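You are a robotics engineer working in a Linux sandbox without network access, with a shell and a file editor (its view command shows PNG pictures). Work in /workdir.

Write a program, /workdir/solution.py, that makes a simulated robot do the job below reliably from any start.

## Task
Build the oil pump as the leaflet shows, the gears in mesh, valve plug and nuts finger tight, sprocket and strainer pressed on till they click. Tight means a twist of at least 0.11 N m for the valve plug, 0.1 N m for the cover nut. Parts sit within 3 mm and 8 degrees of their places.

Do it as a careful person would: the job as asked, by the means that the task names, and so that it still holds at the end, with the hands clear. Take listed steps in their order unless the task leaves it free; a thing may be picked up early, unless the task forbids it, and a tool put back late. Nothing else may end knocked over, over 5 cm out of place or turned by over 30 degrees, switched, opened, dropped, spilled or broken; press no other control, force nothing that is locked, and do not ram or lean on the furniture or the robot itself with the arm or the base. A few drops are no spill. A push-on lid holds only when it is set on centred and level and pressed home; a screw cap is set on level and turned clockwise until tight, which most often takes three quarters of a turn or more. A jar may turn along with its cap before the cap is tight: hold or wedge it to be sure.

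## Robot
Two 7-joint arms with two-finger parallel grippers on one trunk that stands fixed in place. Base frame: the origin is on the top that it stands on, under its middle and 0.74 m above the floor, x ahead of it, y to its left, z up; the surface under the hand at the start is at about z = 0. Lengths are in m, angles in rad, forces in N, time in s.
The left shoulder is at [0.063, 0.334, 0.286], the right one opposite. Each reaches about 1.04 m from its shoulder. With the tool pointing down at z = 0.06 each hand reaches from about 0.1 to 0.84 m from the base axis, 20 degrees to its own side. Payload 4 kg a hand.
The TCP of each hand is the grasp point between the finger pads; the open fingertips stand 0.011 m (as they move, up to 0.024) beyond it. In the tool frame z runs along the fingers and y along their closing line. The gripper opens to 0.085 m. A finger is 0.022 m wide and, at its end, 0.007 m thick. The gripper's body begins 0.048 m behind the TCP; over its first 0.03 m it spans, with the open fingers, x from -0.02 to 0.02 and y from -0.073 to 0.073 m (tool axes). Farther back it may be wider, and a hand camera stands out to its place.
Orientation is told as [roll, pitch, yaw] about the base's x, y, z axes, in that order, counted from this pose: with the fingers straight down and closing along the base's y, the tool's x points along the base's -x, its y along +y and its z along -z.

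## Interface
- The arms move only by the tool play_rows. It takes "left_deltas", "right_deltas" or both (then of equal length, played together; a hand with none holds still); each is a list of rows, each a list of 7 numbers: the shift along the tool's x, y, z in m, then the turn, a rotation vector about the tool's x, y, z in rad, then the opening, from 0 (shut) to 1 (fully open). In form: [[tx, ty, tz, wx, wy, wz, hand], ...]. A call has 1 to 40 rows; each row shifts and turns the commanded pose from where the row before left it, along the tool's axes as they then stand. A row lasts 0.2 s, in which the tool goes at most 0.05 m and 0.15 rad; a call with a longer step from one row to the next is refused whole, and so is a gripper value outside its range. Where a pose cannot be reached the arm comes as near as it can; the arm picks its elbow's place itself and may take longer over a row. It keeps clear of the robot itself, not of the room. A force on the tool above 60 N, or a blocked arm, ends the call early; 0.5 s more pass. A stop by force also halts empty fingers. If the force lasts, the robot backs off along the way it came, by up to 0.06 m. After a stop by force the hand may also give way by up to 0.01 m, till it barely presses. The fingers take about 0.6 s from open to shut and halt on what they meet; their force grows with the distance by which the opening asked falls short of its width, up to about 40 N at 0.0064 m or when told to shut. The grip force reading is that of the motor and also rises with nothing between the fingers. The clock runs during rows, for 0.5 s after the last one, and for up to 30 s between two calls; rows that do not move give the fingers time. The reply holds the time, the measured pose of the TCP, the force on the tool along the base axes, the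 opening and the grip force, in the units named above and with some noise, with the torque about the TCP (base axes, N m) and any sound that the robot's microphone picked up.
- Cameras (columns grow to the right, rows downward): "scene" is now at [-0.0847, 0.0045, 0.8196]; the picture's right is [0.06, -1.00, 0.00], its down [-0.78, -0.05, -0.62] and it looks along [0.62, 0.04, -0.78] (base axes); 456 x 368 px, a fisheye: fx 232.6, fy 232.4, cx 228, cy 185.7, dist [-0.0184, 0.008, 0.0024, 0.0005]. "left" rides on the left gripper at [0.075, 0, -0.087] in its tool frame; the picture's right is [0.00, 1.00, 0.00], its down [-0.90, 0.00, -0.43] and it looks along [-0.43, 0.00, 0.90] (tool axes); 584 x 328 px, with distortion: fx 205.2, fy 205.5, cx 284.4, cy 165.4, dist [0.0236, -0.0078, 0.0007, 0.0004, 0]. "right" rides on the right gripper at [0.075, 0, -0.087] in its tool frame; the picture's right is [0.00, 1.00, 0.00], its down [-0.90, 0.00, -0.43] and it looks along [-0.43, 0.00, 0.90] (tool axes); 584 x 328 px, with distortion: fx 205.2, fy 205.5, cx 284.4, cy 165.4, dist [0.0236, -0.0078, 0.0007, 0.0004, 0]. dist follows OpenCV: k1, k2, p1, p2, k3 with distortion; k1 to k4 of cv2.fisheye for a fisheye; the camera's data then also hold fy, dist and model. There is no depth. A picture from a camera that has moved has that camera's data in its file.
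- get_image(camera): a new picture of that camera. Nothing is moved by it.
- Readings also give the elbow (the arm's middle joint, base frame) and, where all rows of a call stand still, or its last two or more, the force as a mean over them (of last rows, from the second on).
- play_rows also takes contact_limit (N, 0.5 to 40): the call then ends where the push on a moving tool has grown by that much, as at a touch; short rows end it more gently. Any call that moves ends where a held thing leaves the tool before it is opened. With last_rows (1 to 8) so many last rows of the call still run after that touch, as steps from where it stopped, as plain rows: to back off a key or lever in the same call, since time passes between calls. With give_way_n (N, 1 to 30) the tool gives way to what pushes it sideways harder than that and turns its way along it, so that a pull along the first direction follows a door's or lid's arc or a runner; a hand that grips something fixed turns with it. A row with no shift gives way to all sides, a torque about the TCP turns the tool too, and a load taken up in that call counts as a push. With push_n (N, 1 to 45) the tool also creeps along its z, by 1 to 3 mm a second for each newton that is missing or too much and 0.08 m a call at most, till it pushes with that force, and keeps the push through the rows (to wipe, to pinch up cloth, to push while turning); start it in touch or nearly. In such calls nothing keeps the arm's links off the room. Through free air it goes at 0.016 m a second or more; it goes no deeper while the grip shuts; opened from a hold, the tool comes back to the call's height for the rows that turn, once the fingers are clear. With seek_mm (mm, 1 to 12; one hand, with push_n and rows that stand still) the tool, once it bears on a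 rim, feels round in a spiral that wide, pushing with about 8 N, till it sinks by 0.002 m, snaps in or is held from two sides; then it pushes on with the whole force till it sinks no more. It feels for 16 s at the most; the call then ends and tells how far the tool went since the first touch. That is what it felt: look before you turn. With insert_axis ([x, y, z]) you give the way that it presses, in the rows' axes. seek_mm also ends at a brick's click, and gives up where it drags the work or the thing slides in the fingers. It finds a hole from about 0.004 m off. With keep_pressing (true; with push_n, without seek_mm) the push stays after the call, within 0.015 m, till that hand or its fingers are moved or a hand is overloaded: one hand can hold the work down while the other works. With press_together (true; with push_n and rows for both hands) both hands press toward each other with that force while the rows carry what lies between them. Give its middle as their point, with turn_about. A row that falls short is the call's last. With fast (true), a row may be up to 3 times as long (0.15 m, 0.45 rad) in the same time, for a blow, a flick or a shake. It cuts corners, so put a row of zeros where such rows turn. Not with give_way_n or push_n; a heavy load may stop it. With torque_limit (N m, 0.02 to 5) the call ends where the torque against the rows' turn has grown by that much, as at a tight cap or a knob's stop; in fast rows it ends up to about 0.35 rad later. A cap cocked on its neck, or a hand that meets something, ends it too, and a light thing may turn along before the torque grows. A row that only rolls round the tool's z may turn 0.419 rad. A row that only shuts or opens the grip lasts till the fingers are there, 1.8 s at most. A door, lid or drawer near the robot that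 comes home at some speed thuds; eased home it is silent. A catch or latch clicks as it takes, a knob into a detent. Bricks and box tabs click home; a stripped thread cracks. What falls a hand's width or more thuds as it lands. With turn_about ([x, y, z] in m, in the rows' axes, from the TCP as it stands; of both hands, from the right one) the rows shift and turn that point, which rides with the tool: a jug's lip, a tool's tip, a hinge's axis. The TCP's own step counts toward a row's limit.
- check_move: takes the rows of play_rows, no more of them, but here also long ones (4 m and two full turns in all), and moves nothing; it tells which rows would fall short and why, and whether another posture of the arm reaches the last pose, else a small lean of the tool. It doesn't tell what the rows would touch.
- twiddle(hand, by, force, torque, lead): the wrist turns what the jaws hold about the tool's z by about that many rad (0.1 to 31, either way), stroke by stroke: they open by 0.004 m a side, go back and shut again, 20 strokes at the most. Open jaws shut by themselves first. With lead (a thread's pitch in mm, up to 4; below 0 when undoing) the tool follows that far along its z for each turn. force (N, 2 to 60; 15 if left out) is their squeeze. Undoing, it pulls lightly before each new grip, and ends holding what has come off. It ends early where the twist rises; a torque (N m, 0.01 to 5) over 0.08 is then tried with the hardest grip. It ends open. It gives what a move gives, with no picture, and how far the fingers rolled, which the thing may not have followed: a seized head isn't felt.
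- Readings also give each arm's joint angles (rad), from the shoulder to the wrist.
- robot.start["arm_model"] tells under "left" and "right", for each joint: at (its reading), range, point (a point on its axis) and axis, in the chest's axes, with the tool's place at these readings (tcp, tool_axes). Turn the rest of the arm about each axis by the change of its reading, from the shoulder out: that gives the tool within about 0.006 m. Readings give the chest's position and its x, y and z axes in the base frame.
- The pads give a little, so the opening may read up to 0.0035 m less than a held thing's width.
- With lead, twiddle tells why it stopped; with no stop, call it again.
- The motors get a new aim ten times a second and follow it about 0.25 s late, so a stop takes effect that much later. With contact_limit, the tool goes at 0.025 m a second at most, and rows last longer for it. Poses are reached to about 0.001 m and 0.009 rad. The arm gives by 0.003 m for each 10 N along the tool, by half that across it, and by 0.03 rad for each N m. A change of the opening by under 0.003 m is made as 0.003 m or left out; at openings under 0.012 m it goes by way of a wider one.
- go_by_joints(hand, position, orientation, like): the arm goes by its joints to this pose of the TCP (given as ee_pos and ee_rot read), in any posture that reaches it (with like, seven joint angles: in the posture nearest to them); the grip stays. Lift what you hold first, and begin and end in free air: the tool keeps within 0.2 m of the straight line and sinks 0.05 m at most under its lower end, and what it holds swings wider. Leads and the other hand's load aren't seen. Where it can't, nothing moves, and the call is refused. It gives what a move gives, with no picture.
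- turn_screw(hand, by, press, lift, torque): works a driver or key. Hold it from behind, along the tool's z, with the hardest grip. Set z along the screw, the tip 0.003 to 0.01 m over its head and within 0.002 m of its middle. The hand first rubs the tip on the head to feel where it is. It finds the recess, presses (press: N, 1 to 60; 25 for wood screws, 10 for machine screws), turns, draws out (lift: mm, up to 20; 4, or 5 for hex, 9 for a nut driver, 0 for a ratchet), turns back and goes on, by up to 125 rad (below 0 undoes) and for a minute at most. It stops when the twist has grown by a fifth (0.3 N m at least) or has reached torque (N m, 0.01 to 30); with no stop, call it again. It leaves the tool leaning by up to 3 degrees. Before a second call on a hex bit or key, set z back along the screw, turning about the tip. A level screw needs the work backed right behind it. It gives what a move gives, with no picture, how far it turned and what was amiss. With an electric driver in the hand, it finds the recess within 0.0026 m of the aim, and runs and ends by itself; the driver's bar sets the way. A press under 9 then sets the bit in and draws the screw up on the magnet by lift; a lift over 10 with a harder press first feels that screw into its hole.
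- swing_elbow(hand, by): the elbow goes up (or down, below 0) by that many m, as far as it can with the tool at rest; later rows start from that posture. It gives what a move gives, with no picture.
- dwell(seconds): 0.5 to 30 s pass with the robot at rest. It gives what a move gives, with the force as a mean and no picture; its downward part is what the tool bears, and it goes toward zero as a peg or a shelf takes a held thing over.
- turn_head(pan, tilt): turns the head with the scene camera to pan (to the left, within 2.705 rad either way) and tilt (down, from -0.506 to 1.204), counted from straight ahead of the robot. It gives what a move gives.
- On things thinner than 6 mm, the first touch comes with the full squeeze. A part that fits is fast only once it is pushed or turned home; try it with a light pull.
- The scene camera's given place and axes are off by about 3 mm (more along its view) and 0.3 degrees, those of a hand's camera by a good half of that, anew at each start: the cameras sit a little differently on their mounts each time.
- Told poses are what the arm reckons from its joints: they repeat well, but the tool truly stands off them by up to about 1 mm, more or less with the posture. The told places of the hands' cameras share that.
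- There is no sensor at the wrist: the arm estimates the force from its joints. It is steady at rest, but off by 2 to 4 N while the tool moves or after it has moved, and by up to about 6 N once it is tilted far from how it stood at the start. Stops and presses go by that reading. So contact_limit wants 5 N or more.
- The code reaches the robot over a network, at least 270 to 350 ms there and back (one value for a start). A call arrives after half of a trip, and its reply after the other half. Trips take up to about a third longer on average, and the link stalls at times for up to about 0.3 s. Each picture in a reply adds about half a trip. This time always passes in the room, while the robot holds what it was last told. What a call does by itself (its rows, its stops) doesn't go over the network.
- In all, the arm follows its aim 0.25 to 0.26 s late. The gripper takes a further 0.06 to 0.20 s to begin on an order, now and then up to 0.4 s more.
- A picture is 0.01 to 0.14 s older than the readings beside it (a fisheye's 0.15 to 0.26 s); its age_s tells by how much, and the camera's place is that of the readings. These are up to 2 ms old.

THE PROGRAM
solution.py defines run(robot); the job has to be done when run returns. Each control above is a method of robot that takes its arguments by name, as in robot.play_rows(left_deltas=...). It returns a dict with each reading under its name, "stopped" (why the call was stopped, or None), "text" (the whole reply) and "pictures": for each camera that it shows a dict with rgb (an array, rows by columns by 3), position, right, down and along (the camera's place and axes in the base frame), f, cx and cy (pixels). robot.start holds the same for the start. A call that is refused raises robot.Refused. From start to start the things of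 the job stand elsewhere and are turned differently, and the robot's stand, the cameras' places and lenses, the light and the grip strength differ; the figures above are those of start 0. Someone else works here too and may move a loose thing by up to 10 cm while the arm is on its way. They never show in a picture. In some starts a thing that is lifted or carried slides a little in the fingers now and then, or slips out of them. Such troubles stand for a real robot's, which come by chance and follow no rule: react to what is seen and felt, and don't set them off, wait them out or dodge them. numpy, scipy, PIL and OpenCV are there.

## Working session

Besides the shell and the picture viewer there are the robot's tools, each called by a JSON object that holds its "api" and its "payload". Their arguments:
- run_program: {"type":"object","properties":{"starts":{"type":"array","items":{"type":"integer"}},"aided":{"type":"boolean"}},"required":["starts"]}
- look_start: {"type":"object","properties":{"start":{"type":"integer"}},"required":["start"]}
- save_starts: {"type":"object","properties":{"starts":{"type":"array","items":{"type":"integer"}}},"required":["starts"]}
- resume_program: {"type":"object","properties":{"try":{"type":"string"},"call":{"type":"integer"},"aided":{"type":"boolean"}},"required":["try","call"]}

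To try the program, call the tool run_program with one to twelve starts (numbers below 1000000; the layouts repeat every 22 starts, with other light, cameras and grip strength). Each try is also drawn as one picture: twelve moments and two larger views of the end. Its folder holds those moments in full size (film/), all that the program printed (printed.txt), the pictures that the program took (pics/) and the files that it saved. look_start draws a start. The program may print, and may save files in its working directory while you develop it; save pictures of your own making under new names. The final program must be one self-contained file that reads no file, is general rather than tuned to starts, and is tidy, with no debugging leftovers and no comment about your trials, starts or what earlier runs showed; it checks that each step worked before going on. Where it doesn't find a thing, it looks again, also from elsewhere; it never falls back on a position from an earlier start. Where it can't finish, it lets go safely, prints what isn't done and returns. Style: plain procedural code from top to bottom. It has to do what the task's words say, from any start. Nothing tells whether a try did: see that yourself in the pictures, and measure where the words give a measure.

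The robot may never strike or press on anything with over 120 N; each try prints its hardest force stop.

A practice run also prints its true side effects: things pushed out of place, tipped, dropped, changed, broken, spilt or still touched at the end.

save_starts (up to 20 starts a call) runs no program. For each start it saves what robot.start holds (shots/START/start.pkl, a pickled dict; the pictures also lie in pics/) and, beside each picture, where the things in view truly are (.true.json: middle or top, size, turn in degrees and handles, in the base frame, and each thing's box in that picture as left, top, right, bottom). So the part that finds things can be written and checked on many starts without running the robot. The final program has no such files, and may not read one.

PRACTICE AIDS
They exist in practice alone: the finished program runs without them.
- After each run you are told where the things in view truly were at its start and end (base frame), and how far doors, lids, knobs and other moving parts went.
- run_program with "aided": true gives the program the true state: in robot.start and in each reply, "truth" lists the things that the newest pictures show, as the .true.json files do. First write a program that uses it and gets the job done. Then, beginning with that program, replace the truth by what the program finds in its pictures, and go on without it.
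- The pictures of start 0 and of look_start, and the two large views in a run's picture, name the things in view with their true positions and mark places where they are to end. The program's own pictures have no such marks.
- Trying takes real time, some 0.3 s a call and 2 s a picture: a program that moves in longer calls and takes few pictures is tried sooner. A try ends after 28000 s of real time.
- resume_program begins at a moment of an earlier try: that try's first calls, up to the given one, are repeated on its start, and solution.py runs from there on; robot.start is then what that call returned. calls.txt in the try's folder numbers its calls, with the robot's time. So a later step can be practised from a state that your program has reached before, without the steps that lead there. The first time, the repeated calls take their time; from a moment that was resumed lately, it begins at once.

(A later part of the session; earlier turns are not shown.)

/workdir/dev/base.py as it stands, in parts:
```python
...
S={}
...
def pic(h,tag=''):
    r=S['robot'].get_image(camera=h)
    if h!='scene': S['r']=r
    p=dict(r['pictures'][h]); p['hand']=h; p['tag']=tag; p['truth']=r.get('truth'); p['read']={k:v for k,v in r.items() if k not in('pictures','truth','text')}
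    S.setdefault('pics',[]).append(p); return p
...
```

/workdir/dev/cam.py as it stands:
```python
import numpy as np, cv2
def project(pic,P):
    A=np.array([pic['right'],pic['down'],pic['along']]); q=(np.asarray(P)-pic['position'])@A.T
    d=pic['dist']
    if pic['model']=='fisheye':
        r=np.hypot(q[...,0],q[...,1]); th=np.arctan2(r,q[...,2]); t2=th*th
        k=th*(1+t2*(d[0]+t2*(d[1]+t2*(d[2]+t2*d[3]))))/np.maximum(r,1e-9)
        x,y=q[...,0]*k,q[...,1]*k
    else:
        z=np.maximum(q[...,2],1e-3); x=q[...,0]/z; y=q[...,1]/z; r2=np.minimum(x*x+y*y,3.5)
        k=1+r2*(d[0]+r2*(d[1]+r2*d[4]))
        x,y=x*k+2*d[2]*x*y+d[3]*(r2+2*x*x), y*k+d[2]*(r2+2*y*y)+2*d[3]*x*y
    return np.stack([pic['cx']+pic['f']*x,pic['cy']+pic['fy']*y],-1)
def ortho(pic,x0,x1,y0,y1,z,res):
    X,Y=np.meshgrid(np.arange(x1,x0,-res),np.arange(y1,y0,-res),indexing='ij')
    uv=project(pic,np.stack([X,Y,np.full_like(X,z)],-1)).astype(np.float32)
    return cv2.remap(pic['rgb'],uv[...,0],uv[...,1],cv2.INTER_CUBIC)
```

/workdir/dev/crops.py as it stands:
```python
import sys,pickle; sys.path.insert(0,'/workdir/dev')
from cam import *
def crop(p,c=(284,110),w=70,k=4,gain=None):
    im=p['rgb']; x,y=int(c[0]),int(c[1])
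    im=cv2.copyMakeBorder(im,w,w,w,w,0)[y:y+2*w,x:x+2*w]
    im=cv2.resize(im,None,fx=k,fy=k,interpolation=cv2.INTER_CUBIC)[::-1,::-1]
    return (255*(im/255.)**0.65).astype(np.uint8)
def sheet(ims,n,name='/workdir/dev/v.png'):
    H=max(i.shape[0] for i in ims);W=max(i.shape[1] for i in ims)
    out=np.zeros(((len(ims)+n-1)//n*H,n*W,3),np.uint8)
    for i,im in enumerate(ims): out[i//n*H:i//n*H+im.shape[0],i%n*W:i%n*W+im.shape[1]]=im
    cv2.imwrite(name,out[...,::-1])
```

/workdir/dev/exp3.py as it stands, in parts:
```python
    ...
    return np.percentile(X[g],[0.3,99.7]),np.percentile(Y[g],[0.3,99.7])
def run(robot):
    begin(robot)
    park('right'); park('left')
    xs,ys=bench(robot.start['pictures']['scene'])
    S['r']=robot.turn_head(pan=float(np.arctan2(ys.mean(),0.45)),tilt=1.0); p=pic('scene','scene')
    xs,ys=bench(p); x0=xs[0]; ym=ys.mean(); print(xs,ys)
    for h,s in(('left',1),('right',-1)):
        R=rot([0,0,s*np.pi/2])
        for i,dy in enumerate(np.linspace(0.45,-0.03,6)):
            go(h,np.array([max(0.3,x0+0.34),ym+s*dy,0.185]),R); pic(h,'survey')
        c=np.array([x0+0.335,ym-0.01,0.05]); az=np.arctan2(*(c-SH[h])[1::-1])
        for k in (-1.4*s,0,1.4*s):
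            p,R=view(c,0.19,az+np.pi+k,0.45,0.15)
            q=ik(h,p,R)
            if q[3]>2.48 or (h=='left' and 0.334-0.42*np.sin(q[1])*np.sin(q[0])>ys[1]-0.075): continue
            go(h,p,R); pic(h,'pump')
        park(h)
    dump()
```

{"api": "run_program", "payload": {"starts": [15], "aided": true}}

```text
start 15: the program crashed; ended at 25 s after 6 calls; force stops 0; side effects: none; picture: runs/009_start15/film.png
truly, at the start (base frame, m): idler spindle middle [0.302, -0.025, 0.023], turned -56.0 degrees; idler gear middle [0.176, 0.06, 0.022], turned -7.0 degrees; drive gear middle [0.344, 0.255, 0.037], turned 51.0 degrees; relief piston middle [0.267, -0.105, 0.012], turned 161.0 degrees; red gasket middle [0.291, 0.132, 0.017], turned -92.0 degrees; pump cover middle [0.351, -0.111, 0.011], turned -86.0 degrees; cover nut middle [0.245, -0.154, 0.015], turned -40.0 degrees; cover nut middle [0.255, -0.467, 0.005], turned 93.0 degrees; drive sprocket middle [0.301, -0.254, 0.018], turned 128.0 degrees; pickup strainer middle [0.001, 0.142, 0.016], turned 150.0 degrees; leaflet middle [0.518, -0.076, 0.133], turned -88.0 degrees; cover rest middle [0.336, -0.242, 0.008], turned -64.0 degrees; valve block middle [0.162, -0.327, 0.012], turned -90.0 degrees; gasket rest middle [0.291, 0.132, 0.008], turned -92.0 degrees
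truly, at the end (base frame, m): idler gear middle [0.176, 0.06, 0.022], turned -7.0 degrees; drive gear middle [0.344, 0.255, 0.037], turned 51.0 degrees; red gasket middle [0.291, 0.132, 0.017], turned -92.0 degrees; pump cover middle [0.351, -0.111, 0.011], turned -86.0 degrees; valve plug middle [-0.001, -0.395, 0.011], turned 11.0 degrees; drive sprocket middle [0.301, -0.254, 0.018], turned 128.0 degrees; pickup strainer middle [0.001, 0.142, 0.016], turned 150.0 degrees; gear block middle [0.157, 0.203, 0.008], turned -90.0 degrees; gasket rest middle [0.291, 0.132, 0.008], turned -92.0 degrees
park right dt 8.1 dq 2.53 err [ 0.3  0.1 -0.1] qerr [ 0.22 -0.01  0.26  0.01 -0.03 -0.    0.01] q2 0.03  
park left dt 8.0 dq 2.44 err [ 0.1 -0.1 -0.4] qerr [ 0.05  0.    0.06 -0.01 -0.01  0.01  0.01] q2 0.03  
[-0.145  0.645] [-0.655  0.535]
go left dt 6.7 dq 1.81 err [-0.6  0.1  0. ] qerr [ 0.1  -0.01  0.11  0.   -0.01  0.    0.01] q2 0.04  
Traceback (most recent call last):
  File "solution.py", line 125, in run
    go(h,np.array([max(0.3,x0+0.34),ym+s*dy,0.185]),R); pic(h,'survey')
    ~~^^^^^^^^^^^^^^^^^^^^^^^^^^^^^^^^^^^^^^^^^^^^^^^^
  File "solution.py", line 99, in go
    q=ik(h,p,R); t0=S['r']['clock']; q0=np.array(S['r'][h+'_joint angles'])
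                    ~~~~~~^^^^^^^^^
KeyError: 'clock'
```

```bash
cd /workdir; python3 -c "
import pickle
P=pickle.load(open('runs/007_start0/pics.pkl','rb')); print(P[0]['read'])"
python3 - <<'E'
s=open('/workdir/dev/base.py').read()
s=s.replace("\n    if h!='scene': S['r']=r","")
s=s.replace("p['read']={k:v for k,v in r.items() if k not in('pictures','truth','text')}","p['read']={k:v for k,v in S['r'].items() if k not in('pictures','truth','text')}")
open('/workdir/dev/base.py','w').write(s)
E
cat dev/base.py dev/exp3.py > solution.py
```

```text
{'stopped': None, 'taken': ''}
```

{"api": "run_program", "payload": {"starts": [15], "aided": true}}

```text
start 15: the program ran to its end; ended at 91 s after 42 calls; force stops 0; side effects: none; picture: runs/010_start15/film.png
truly, at the start (base frame, m): idler spindle middle [0.302, -0.025, 0.023], turned -56.0 degrees; idler gear middle [0.176, 0.06, 0.022], turned -7.0 degrees; drive gear middle [0.344, 0.255, 0.037], turned 51.0 degrees; relief piston middle [0.267, -0.105, 0.012], turned 161.0 degrees; red gasket middle [0.291, 0.132, 0.017], turned -92.0 degrees; pump cover middle [0.351, -0.111, 0.011], turned -86.0 degrees; cover nut middle [0.245, -0.154, 0.015], turned -40.0 degrees; cover nut middle [0.255, -0.467, 0.005], turned 93.0 degrees; drive sprocket middle [0.301, -0.254, 0.018], turned 128.0 degrees; pickup strainer middle [0.001, 0.142, 0.016], turned 150.0 degrees; leaflet middle [0.518, -0.076, 0.133], turned -88.0 degrees; cover rest middle [0.336, -0.242, 0.008], turned -64.0 degrees; valve block middle [0.162, -0.327, 0.012], turned -90.0 degrees; gasket rest middle [0.291, 0.132, 0.008], turned -92.0 degrees
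truly, at the end (base frame, m): idler gear middle [0.176, 0.06, 0.022], turned -7.0 degrees; drive gear middle [0.344, 0.255, 0.037], turned 51.0 degrees; relief piston middle [0.267, -0.105, 0.012], turned 161.0 degrees; relief spring middle [0.112, -0.136, 0.012], turned -113.0 degrees; red gasket middle [0.291, 0.132, 0.017], turned -92.0 degrees; pump cover middle [0.351, -0.111, 0.011], turned -86.0 degrees; valve plug middle [-0.001, -0.395, 0.011], turned 11.0 degrees; cover nut middle [0.117, -0.071, 0.009], turned -143.0 degrees; cover nut middle [0.245, -0.154, 0.015], turned -40.0 degrees; cover nut middle [0.163, -0.12, 0.015], turned -94.0 degrees; drive sprocket middle [0.301, -0.254, 0.018], turned 128.0 degrees; pickup strainer middle [0.001, 0.142, 0.016], turned 150.0 degrees
park right dt 8.1 dq 2.53 err [ 0.3  0.1 -0.1] qerr [ 0.22 -0.01  0.26  0.01 -0.03 -0.    0.01] q2 0.03  
park left dt 8.0 dq 2.44 err [ 0.1 -0.1 -0.4] qerr [ 0.05  0.    0.06 -0.01 -0.01  0.01  0.01] q2 0.03  
[-0.145  0.645] [-0.655  0.535]
go left dt 6.6 dq 1.81 err [ 0.1 -0.1  0.2] qerr [ 0.09 -0.    0.11 -0.   -0.01  0.    0.01] q2 0.04  
go left dt 2.6 dq 0.41 err [-0.2  0.  -0.4] qerr [-0.09  0.   -0.08 -0.    0.    0.    0.01] q2 0.03  
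go left dt 2.5 dq 0.44 err [-0.3  0.  -0.2] qerr [-0.07  0.   -0.08 -0.    0.01  0.   -0.  ] q2 0.10  
go left dt 2.3 dq 0.33 err [ 0.  -0.6 -0.4] qerr [-0.06  0.01 -0.07 -0.    0.02  0.   -0.02] q2 0.22  
go left dt 2.1 dq 0.24 err [-0.2 -0.5 -1. ] qerr [-0.05  0.01 -0.06 -0.    0.02  0.   -0.02] q2 0.36  
go left dt 2.1 dq 0.27 err [ 0.1  0.1 -0.8] qerr [-0.03  0.   -0.04 -0.    0.02  0.   -0.01] q2 0.52  
go left dt 3.3 dq 0.67 err [-0.1 -0.1 -0.2] qerr [-0.04  0.   -0.04  0.    0.02 -0.   -0.02] q2 0.48  
go left dt 4.9 dq 1.16 err [ 0.1 -0.1 -0. ] qerr [-0.01 -0.   -0.    0.    0.   -0.    0.  ] q2 0.54  
go left dt 4.8 dq 1.18 err [0.4 0.5 0.5] qerr [-0.    0.    0.   -0.   -0.    0.01  0.01] q2 0.48  
park left dt 4.8 dq 1.21 err [ 0.2  0.5 -0.3] qerr [ 0.05  0.01  0.07 -0.01 -0.02  0.01  0.01] q2 0.03  
go right dt 7.3 dq 2.20 err [-0.2  0.6 -0.4] qerr [ 0.02 -0.    0.03  0.   -0.   -0.    0.  ] q2 0.15  
go right dt 2.3 dq 0.31 err [-0.5  0.1  0.4] qerr [-0.09  0.   -0.09 -0.    0.01  0.   -0.01] q2 0.05  
go right dt 2.6 dq 0.48 err [-0.5  0.  -0.2] qerr [-0.26  0.01 -0.26 -0.01  0.01  0.   -0.01] q2 0.02  
go right dt 3.0 dq 0.63 err [ 0.5  0.3 -0.2] qerr [-0.03  0.   -0.02 -0.    0.    0.   -0.  ] q2 0.07  
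go right dt 2.3 dq 0.31 err [-0.4  0.5 -0.3] qerr [-0.02  0.   -0.02 -0.    0.    0.   -0.01] q2 0.18  
go right dt 2.0 dq 0.21 err [0.1 0.5 0.1] qerr [-0.03  0.   -0.03 -0.01  0.01  0.01 -0.01] q2 0.32  
go right dt 2.7 dq 0.43 err [-0.1 -0.1 -0.2] qerr [-0.04  0.   -0.04 -0.    0.02  0.   -0.01] q2 0.24  
go right dt 4.6 dq 1.08 err [ 0.2 -0.1 -0.2] qerr [ 0.01 -0.    0.01  0.    0.   -0.    0.  ] q2 0.30  
go right dt 4.5 dq 1.10 err [-0.   0.4 -0.1] qerr [ 0.   -0.    0.    0.    0.   -0.01  0.01] q2 0.24  
park right dt 5.6 dq 1.61 err [-0.2 -0.3  0.6] qerr [ 0.13 -0.01  0.15  0.01 -0.02 -0.    0.01] q2 0.03
```

```bash
cd /workdir
sed -i 's/^def run(robot):/def run(robot):\n    sys.stdout=open("log.txt","w",buffering=1)/' dev/exp3.py; cat dev/base.py dev/exp3.py > solution.py
```

```text
(no output)
```

{"api": "run_program", "payload": {"starts": [0,1,2,5,6,7,8,9,14,20], "aided": true}}

```text
start 0: the program ran to its end; ended at 94 s after 42 calls; force stops 0; side effects: none; picture: runs/011_start0/film.png
truly, at the start (base frame, m): idler spindle middle [0.46, -0.141, 0.023], turned -27.0 degrees; idler gear middle [0.213, -0.214, 0.018], turned -143.0 degrees; drive gear middle [0.33, 0.155, 0.037], turned -58.0 degrees; relief spring middle [0.308, -0.083, 0.022], turned -104.0 degrees; red gasket middle [0.372, 0.053, 0.017], turned -90.0 degrees; pump cover middle [0.4, -0.314, 0.026], turned -160.0 degrees; valve plug middle [0.34, -0.464, 0.011], turned -31.0 degrees; cover nut middle [0.442, -0.213, 0.005], turned 97.0 degrees; cover nut middle [0.311, -0.28, 0.015], turned -165.0 degrees; drive sprocket middle [0.23, -0.313, 0.019], turned -107.0 degrees; pickup strainer middle [0.373, 0.248, 0.016], turned -12.0 degrees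; cover rest middle [0.379, -0.361, 0.008], turned -57.0 degrees; valve block middle [0.257, -0.423, 0.012], turned -85.0 degrees; leaflet middle [0.616, -0.167, 0.133], turned -90.0 degrees; gasket rest middle [0.372, 0.053, 0.008], turned -90.0 degrees; gear block middle [0.257, 0.103, 0.008], turned -90.0 degrees
truly, at the end (base frame, m): idler gear middle [0.213, -0.214, 0.018], turned -143.0 degrees; drive gear middle [0.33, 0.155, 0.037], turned -58.0 degrees; relief piston middle [0.173, -0.434, 0.012], turned -19.0 degrees; relief spring middle [0.308, -0.083, 0.022], turned -104.0 degrees; red gasket middle [0.372, 0.053, 0.017], turned -90.0 degrees; pump cover middle [0.4, -0.314, 0.026], turned -160.0 degrees; valve plug middle [0.34, -0.464, 0.011], turned -31.0 degrees; cover nut middle [0.13, -0.225, 0.005], turned -112.0 degrees; cover nut middle [0.311, -0.28, 0.015], turned -165.0 degrees; drive sprocket middle [0.23, -0.313, 0.019], turned -107.0 degrees; pickup strainer middle [0.373, 0.248, 0.016], turned -12.0 degrees

start 1: the program ran to its end; ended at 94 s after 42 calls; force stops 0; side effects: none; picture: runs/011_start1/film.png
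truly, at the start (base frame, m): idler spindle middle [0.332, 0.274, 0.023], turned 4.0 degrees; drive gear middle [0.405, 0.302, 0.037], turned 11.0 degrees; relief spring middle [0.267, -0.058, 0.012], turned -153.0 degrees; red gasket middle [0.309, 0.414, 0.017], turned -74.0 degrees; pump cover middle [0.34, 0.186, 0.016], turned 97.0 degrees; valve plug middle [0.438, 0.0, 0.011], turned -95.0 degrees; cover nut middle [0.41, 0.117, 0.005], turned 162.0 degrees; cover nut middle [0.271, -0.12, 0.005], turned -16.0 degrees; drive sprocket middle [0.106, 0.033, 0.01], turned 35.0 degrees; pickup strainer middle [0.445, 0.504, 0.016], turned -128.0 degrees; cover rest middle [0.329, -0.027, 0.008], turned -90.0 degrees; leaflet middle [0.573, 0.153, 0.133], turned -93.0 degrees; valve block middle [0.195, -0.083, 0.012], turned -90.0 degrees; gasket rest middle [0.309, 0.414, 0.008], turned -74.0 degrees; gear block middle [0.207, 0.453, 0.008], turned -90.0 degrees
truly, at the end (base frame, m): idler gear middle [0.147, 0.407, 0.012], turned 165.0 degrees; drive gear middle [0.405, 0.302, 0.037], turned 11.0 degrees; relief spring middle [0.267, -0.058, 0.012], turned -153.0 degrees; red gasket middle [0.309, 0.414, 0.017], turned -74.0 degrees; pump cover middle [0.34, 0.186, 0.016], turned 97.0 degrees; valve plug middle [0.438, 0.0, 0.011], turned -95.0 degrees; cover nut middle [0.09, 0.248, 0.005], turned 46.0 degrees; cover nut middle [0.41, 0.117, 0.005], turned 162.0 degrees; cover nut middle [0.093, 0.16, 0.005], turned 33.0 degrees; cover nut middle [0.271, -0.12, 0.005], turned -16.0 degrees; drive sprocket middle [0.106, 0.033, 0.01], turned 35.0 degrees; pickup strainer middle [0.445, 0.504, 0.016], turned -128.0 degrees

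start 2: the program ran to its end; ended at 92 s after 42 calls; force stops 0; side effects: none; picture: runs/011_start2/film.png
truly, at the start (base frame, m): idler spindle middle [0.352, 0.145, 0.023], turned -55.0 degrees; idler gear middle [0.299, 0.29, 0.018], turned 138.0 degrees; drive gear middle [0.276, 0.578, 0.037], turned 117.0 degrees; red gasket middle [0.303, 0.331, 0.025], turned -89.0 degrees; pump cover middle [0.321, -0.179, 0.02], turned -45.0 degrees; drive sprocket middle [0.25, -0.058, 0.016], turned 84.0 degrees; pickup strainer middle [0.006, 0.428, 0.016], turned -126.0 degrees; leaflet middle [0.492, 0.13, 0.133], turned -93.0 degrees; cover rest middle [0.292, -0.09, 0.008], turned -122.0 degrees; gasket rest middle [0.3, 0.348, 0.008], turned -86.0 degrees; valve block middle [0.162, -0.127, 0.012], turned -90.0 degrees
truly, at the end (base frame, m): idler gear middle [0.299, 0.29, 0.018], turned 138.0 degrees; drive gear middle [0.276, 0.578, 0.037], turned 117.0 degrees; relief piston middle [0.066, 0.175, 0.012], turned -85.0 degrees; relief spring middle [0.177, 0.02, 0.022], turned -11.0 degrees; red gasket middle [0.303, 0.331, 0.025], turned -89.0 degrees; pump cover middle [0.321, -0.179, 0.02], turned -45.0 degrees; valve plug middle [0.07, 0.036, 0.011], turned -165.0 degrees; cover nut middle [0.162, -0.123, 0.017], turned 24.0 degrees; cover nut middle [0.156, 0.212, 0.015], turned -42.0 degrees; cover nut middle [0.0, -0.08, 0.005], turned -121.0 degrees; drive sprocket middle [0.25, -0.058, 0.016], turned 84.0 degrees; pickup strainer middle [0.006, 0.428, 0.016], turned -126.0 degrees

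start 5: the program ran to its end; ended at 93 s after 42 calls; force stops 0; side effects: none; picture: runs/011_start5/film.png
truly, at the start (base frame, m): idler gear middle [0.338, 0.186, 0.012], turned -84.0 degrees; drive gear middle [0.414, -0.119, 0.037], turned 151.0 degrees; relief piston middle [0.484, -0.401, 0.012], turned 55.0 degrees; red gasket middle [0.428, 0.073, 0.017], turned -120.0 degrees; pump cover middle [0.444, -0.267, 0.011], turned 112.0 degrees; cover nut middle [0.285, -0.322, 0.005], turned 84.0 degrees; cover nut middle [0.533, -0.343, 0.005], turned 131.0 degrees; cover nut middle [0.277, -0.396, 0.017], turned -49.0 degrees; cover nut middle [0.362, -0.277, 0.005], turned -173.0 degrees; drive sprocket middle [0.317, -0.531, 0.013], turned -59.0 degrees; pickup strainer middle [0.136, -0.076, 0.016], turned 83.0 degrees; cover rest middle [0.379, -0.377, 0.008], turned -90.0 degrees; leaflet middle [0.63, -0.081, 0.133], turned -90.0 degrees; valve block middle [0.263, -0.464, 0.012], turned -94.0 degrees; gasket rest middle [0.428, 0.073, 0.008], turned -120.0 degrees; gear block middle [0.257, 0.103, 0.008], turned -90.0 degrees
truly, at the end (base frame, m): idler spindle middle [0.097, -0.025, 0.023], turned 35.0 degrees; idler gear middle [0.338, 0.186, 0.012], turned -84.0 degrees; drive gear middle [0.414, -0.119, 0.037], turned 151.0 degrees; relief spring middle [0.18, -0.25, 0.012], turned -93.0 degrees; red gasket middle [0.428, 0.073, 0.017], turned -120.0 degrees; pump cover middle [0.444, -0.267, 0.011], turned 112.0 degrees; cover nut middle [0.285, -0.322, 0.005], turned 84.0 degrees; cover nut middle [0.277, -0.396, 0.017], turned -49.0 degrees; cover nut middle [0.362, -0.277, 0.005], turned -173.0 degrees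; drive sprocket middle [0.317, -0.531, 0.013], turned -59.0 degrees; pickup strainer middle [0.136, -0.076, 0.016], turned 83.0 degrees

start 6: the program ran to its end; ended at 90 s after 42 calls; force stops 0; side effects: none; picture: runs/011_start6/film.png
truly, at the start (base frame, m): idler gear middle [0.364, -0.034, 0.017], turned -13.0 degrees; drive gear middle [0.247, -0.018, 0.037], turned -125.0 degrees; relief spring middle [0.397, -0.263, 0.012], turned 68.0 degrees; red gasket middle [0.37, 0.076, 0.017], turned -94.0 degrees; pump cover middle [0.412, -0.492, 0.011], turned -63.0 degrees; cover nut middle [0.337, -0.123, 0.015], turned 82.0 degrees; cover nut middle [0.455, -0.362, 0.005], turned -19.0 degrees; cover nut middle [0.319, -0.439, 0.008], turned 88.0 degrees; pickup strainer middle [0.176, 0.217, 0.016], turned 168.0 degrees; leaflet middle [0.606, -0.141, 0.133], turned -93.0 degrees; cover rest middle [0.379, -0.377, 0.008], turned -90.0 degrees; valve block middle [0.272, -0.437, 0.012], turned -91.0 degrees; gasket rest middle [0.37, 0.076, 0.008], turned -94.0 degrees
truly, at the end (base frame, m): idler spindle middle [0.149, -0.012, 0.023], turned -103.0 degrees; idler gear middle [0.364, -0.034, 0.017], turned -13.0 degrees; drive gear middle [0.247, -0.018, 0.037], turned -125.0 degrees; relief piston middle [0.274, -0.603, 0.012], turned -70.0 degrees; relief spring middle [0.397, -0.263, 0.012], turned 68.0 degrees; red gasket middle [0.37, 0.076, 0.017], turned -94.0 degrees; pump cover middle [0.412, -0.492, 0.011], turned -63.0 degrees; valve plug middle [0.185, -0.249, 0.011], turned -102.0 degrees; cover nut middle [0.337, -0.123, 0.015], turned 82.0 degrees; cover nut middle [0.455, -0.362, 0.005], turned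 -19.0 degrees; cover nut middle [0.184, -0.524, 0.005], turned -27.0 degrees; cover nut middle [0.319, -0.439, 0.008], turned 88.0 degrees; drive sprocket middle [0.177, -0.458, 0.01], turned 55.0 degrees; pickup strainer middle [0.176, 0.217, 0.016], turned 168.0 degrees

start 7: the program ran to its end; ended at 94 s after 42 calls; force stops 0; side effects: none; picture: runs/011_start7/film.png
truly, at the start (base frame, m): idler gear middle [0.253, 0.312, 0.012], turned -152.0 degrees; drive gear middle [0.099, 0.134, 0.037], turned -133.0 degrees; relief piston middle [0.354, -0.4, 0.012], turned 50.0 degrees; relief spring middle [0.246, -0.22, 0.022], turned 0.0 degrees; red gasket middle [0.34, 0.122, 0.017], turned -105.0 degrees; pump cover middle [0.32, -0.202, 0.02], turned -103.0 degrees; valve plug middle [0.439, -0.412, 0.011], turned 149.0 degrees; cover nut middle [0.309, -0.489, 0.005], turned -162.0 degrees; cover nut middle [0.421, -0.176, 0.005], turned -67.0 degrees; drive sprocket middle [0.214, -0.413, 0.022], turned -2.0 degrees; pickup strainer middle [0.377, -0.026, 0.016], turned 49.0 degrees; leaflet middle [0.557, -0.05, 0.133], turned -93.0 degrees; gasket rest middle [0.34, 0.122, 0.008], turned -105.0 degrees; cover rest middle [0.329, -0.327, 0.008], turned -90.0 degrees; valve block middle [0.181, -0.421, 0.012], turned -103.0 degrees
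truly, at the end (base frame, m): idler spindle middle [0.064, 0.215, 0.023], turned -27.0 degrees; idler gear middle [0.253, 0.312, 0.012], turned -152.0 degrees; drive gear middle [0.099, 0.134, 0.037], turned -133.0 degrees; relief spring middle [0.246, -0.22, 0.022], turned 0.0 degrees; red gasket middle [0.34, 0.122, 0.017], turned -105.0 degrees; pump cover middle [0.32, -0.202, 0.02], turned -103.0 degrees; valve plug middle [0.439, -0.412, 0.011], turned 149.0 degrees; cover nut middle [0.125, 0.037, 0.005], turned -96.0 degrees; cover nut middle [0.138, -0.065, 0.005], turned 59.0 degrees; drive sprocket middle [0.214, -0.413, 0.022], turned -2.0 degrees; pickup strainer middle [0.377, -0.026, 0.016], turned 49.0 degrees

start 8: the program ran to its end; ended at 92 s after 42 calls; force stops 0; side effects: none; picture: runs/011_start8/film.png
truly, at the start (base frame, m): idler spindle middle [0.392, -0.188, 0.023], turned 55.0 degrees; idler gear middle [0.196, -0.184, 0.012], turned -149.0 degrees; drive gear middle [0.281, -0.028, 0.03], turned 138.0 degrees; relief piston middle [0.478, -0.372, 0.012], turned -179.0 degrees; relief spring middle [0.204, -0.086, 0.012], turned 160.0 degrees; red gasket middle [0.396, 0.081, 0.017], turned -82.0 degrees; pump cover middle [0.394, -0.073, 0.011], turned -95.0 degrees; valve plug middle [0.397, -0.462, 0.011], turned 52.0 degrees; cover nut middle [0.297, -0.28, 0.015], turned 69.0 degrees; cover nut middle [0.425, -0.54, 0.005], turned 142.0 degrees; drive sprocket middle [0.377, -0.331, 0.01], turned -44.0 degrees; pickup strainer middle [0.181, 0.191, 0.016], turned -88.0 degrees; leaflet middle [0.61, -0.138, 0.133], turned -91.0 degrees; gasket rest middle [0.396, 0.081, 0.008], turned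 -82.0 degrees; cover rest middle [0.394, -0.394, 0.008], turned -85.0 degrees; valve block middle [0.262, -0.427, 0.012], turned -90.0 degrees
truly, at the end (base frame, m): idler spindle middle [0.392, -0.188, 0.023], turned 55.0 degrees; idler gear middle [0.196, -0.184, 0.012], turned -149.0 degrees; drive gear middle [0.281, -0.028, 0.03], turned 138.0 degrees; relief spring middle [0.204, -0.086, 0.012], turned 160.0 degrees; red gasket middle [0.396, 0.081, 0.017], turned -82.0 degrees; pump cover middle [0.394, -0.073, 0.011], turned -95.0 degrees; valve plug middle [0.397, -0.462, 0.011], turned 52.0 degrees; cover nut middle [0.113, -0.141, 0.005], turned -3.0 degrees; cover nut middle [0.297, -0.28, 0.015], turned 69.0 degrees; cover nut middle [0.126, -0.274, 0.005], turned 160.0 degrees; drive sprocket middle [0.377, -0.331, 0.01], turned -44.0 degrees; pickup strainer middle [0.181, 0.191, 0.016], turned -88.0 degrees

start 9: the program ran to its end; ended at 92 s after 42 calls; force stops 0; side effects: none; picture: runs/011_start9/film.png
truly, at the start (base frame, m): idler spindle middle [0.321, -0.298, 0.023], turned 141.0 degrees; idler gear middle [0.2, -0.067, 0.012], turned -94.0 degrees; drive gear middle [0.076, 0.067, 0.037], turned -122.0 degrees; relief piston middle [0.469, -0.469, 0.012], turned -101.0 degrees; relief spring middle [0.463, -0.203, 0.012], turned -130.0 degrees; red gasket middle [0.386, 0.053, 0.017], turned -93.0 degrees; pump cover middle [0.365, -0.072, 0.02], turned -177.0 degrees; cover nut middle [0.423, -0.151, 0.005], turned -136.0 degrees; cover nut middle [0.365, -0.447, 0.005], turned 165.0 degrees; cover nut middle [0.45, -0.29, 0.005], turned 160.0 degrees; cover nut middle [0.393, -0.25, 0.005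], turned 71.0 degrees; drive sprocket middle [0.306, -0.494, 0.02], turned 17.0 degrees; pickup strainer middle [0.416, 0.218, 0.016], turned -177.0 degrees; leaflet middle [0.611, -0.13, 0.133], turned -88.0 degrees; cover rest middle [0.379, -0.377, 0.008], turned -90.0 degrees; valve block middle [0.262, -0.427, 0.012], turned -90.0 degrees
truly, at the end (base frame, m): idler spindle middle [0.321, -0.298, 0.023], turned 141.0 degrees; idler gear middle [0.2, -0.067, 0.012], turned -94.0 degrees; drive gear middle [0.076, 0.067, 0.037], turned -122.0 degrees; red gasket middle [0.386, 0.053, 0.017], turned -93.0 degrees; pump cover middle [0.365, -0.072, 0.02], turned -177.0 degrees; cover nut middle [0.365, -0.447, 0.005], turned 165.0 degrees; cover nut middle [0.393, -0.25, 0.005], turned 71.0 degrees; drive sprocket middle [0.306, -0.494, 0.02], turned 17.0 degrees; pickup strainer middle [0.416, 0.218, 0.016], turned -177.0 degrees

start 14: the program ran to its end; ended at 92 s after 42 calls; force stops 0; side effects: none; picture: runs/011_start14/film.png
truly, at the start (base frame, m): idler spindle middle [0.182, 0.013, 0.023], turned -173.0 degrees; idler gear middle [0.322, -0.071, 0.022], turned 97.0 degrees; drive gear middle [0.149, -0.128, 0.037], turned 142.0 degrees; relief piston middle [0.43, -0.142, 0.012], turned -2.0 degrees; relief spring middle [0.468, -0.192, 0.012], turned 165.0 degrees; red gasket middle [0.398, 0.037, 0.017], turned -109.0 degrees; pump cover middle [0.404, -0.46, 0.02], turned -40.0 degrees; valve plug middle [0.388, -0.286, 0.011], turned -106.0 degrees; cover nut middle [0.23, -0.297, 0.007], turned 148.0 degrees; cover nut middle [0.247, -0.096, 0.015], turned 104.0 degrees; cover nut middle [0.495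, -0.359, 0.005], turned -76.0 degrees; cover nut middle [0.419, -0.206, 0.005], turned -139.0 degrees; drive sprocket middle [0.181, -0.365, 0.01], turned 71.0 degrees; pickup strainer middle [0.401, 0.186, 0.016], turned -25.0 degrees; leaflet middle [0.603, -0.117, 0.133], turned -94.0 degrees; valve block middle [0.262, -0.427, 0.012], turned -90.0 degrees
truly, at the end (base frame, m): idler spindle middle [0.182, 0.013, 0.023], turned -173.0 degrees; idler gear middle [0.322, -0.071, 0.022], turned 97.0 degrees; drive gear middle [0.149, -0.128, 0.037], turned 142.0 degrees; red gasket middle [0.398, 0.037, 0.017], turned -109.0 degrees; pump cover middle [0.404, -0.46, 0.02], turned -40.0 degrees; valve plug middle [0.388, -0.286, 0.011], turned -106.0 degrees; cover nut middle [0.23, -0.297, 0.007], turned 148.0 degrees; cover nut middle [0.247, -0.096, 0.015], turned 104.0 degrees; drive sprocket middle [0.181, -0.365, 0.01], turned 71.0 degrees; pickup strainer middle [0.401, 0.186, 0.016], turned -25.0 degrees

start 20: the program ran to its end; ended at 94 s after 42 calls; force stops 0; side effects: none; picture: runs/011_start20/film.png
truly, at the start (base frame, m): idler gear middle [0.474, 0.048, 0.03], turned -146.0 degrees; drive gear middle [0.208, -0.195, 0.037], turned 105.0 degrees; relief piston middle [0.365, -0.319, 0.012], turned -28.0 degrees; relief spring middle [0.287, -0.294, 0.012], turned 140.0 degrees; red gasket middle [0.44, 0.033, 0.017], turned -126.0 degrees; pump cover middle [0.464, -0.155, 0.011], turned 74.0 degrees; valve plug middle [0.288, -0.486, 0.011], turned 52.0 degrees; cover nut middle [0.408, -0.28, 0.005], turned -176.0 degrees; cover nut middle [0.382, -0.193, 0.005], turned 175.0 degrees; drive sprocket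 middle [0.413, -0.459, 0.015], turned 126.0 degrees; pickup strainer middle [0.144, -0.116, 0.017], turned 14.0 degrees; cover rest middle [0.426, -0.407, 0.008], turned -101.0 degrees; gasket rest middle [0.44, 0.033, 0.008], turned -126.0 degrees; leaflet middle [0.631, -0.162, 0.133], turned -90.0 degrees; gear block middle [0.257, 0.103, 0.008], turned -90.0 degrees; valve block middle [0.187, -0.458, 0.012], turned -77.0 degrees
truly, at the end (base frame, m): idler spindle middle [0.121, -0.185, 0.023], turned -13.0 degrees; idler gear middle [0.474, 0.048, 0.03], turned -146.0 degrees; drive gear middle [0.208, -0.195, 0.037], turned 105.0 degrees; relief piston middle [0.365, -0.319, 0.012], turned -28.0 degrees; relief spring middle [0.287, -0.294, 0.012], turned 140.0 degrees; red gasket middle [0.44, 0.033, 0.017], turned -126.0 degrees; pump cover middle [0.464, -0.155, 0.011], turned 74.0 degrees; valve plug middle [0.288, -0.486, 0.011], turned 52.0 degrees; cover nut middle [0.163, -0.247, 0.005], turned -89.0 degrees; cover nut middle [0.188, -0.404, 0.017], turned -41.0 degrees; cover nut middle [0.408, -0.28, 0.005], turned -176.0 degrees; cover nut middle [0.382, -0.193, 0.005], turned 175.0 degrees; drive sprocket middle [0.413, -0.459, 0.015], turned 126.0 degrees; pickup strainer middle [0.144, -0.116, 0.017], turned 14.0 degrees
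```

```bash
cd /workdir; grep -l LEANT runs/011*/log.txt; grep -h -i stopp runs/011*/log.txt; python3 -c "
import sys; sys.path.insert(0,'dev')
from crops import *
P=pickle.load(open('runs/011_start14/pics.pkl','rb'))
sheet([(255*(p['rgb']/255.)**0.65).astype(np.uint8) for p in P if p['tag']=='survey'],3)
"
```

```text
(no output)
```

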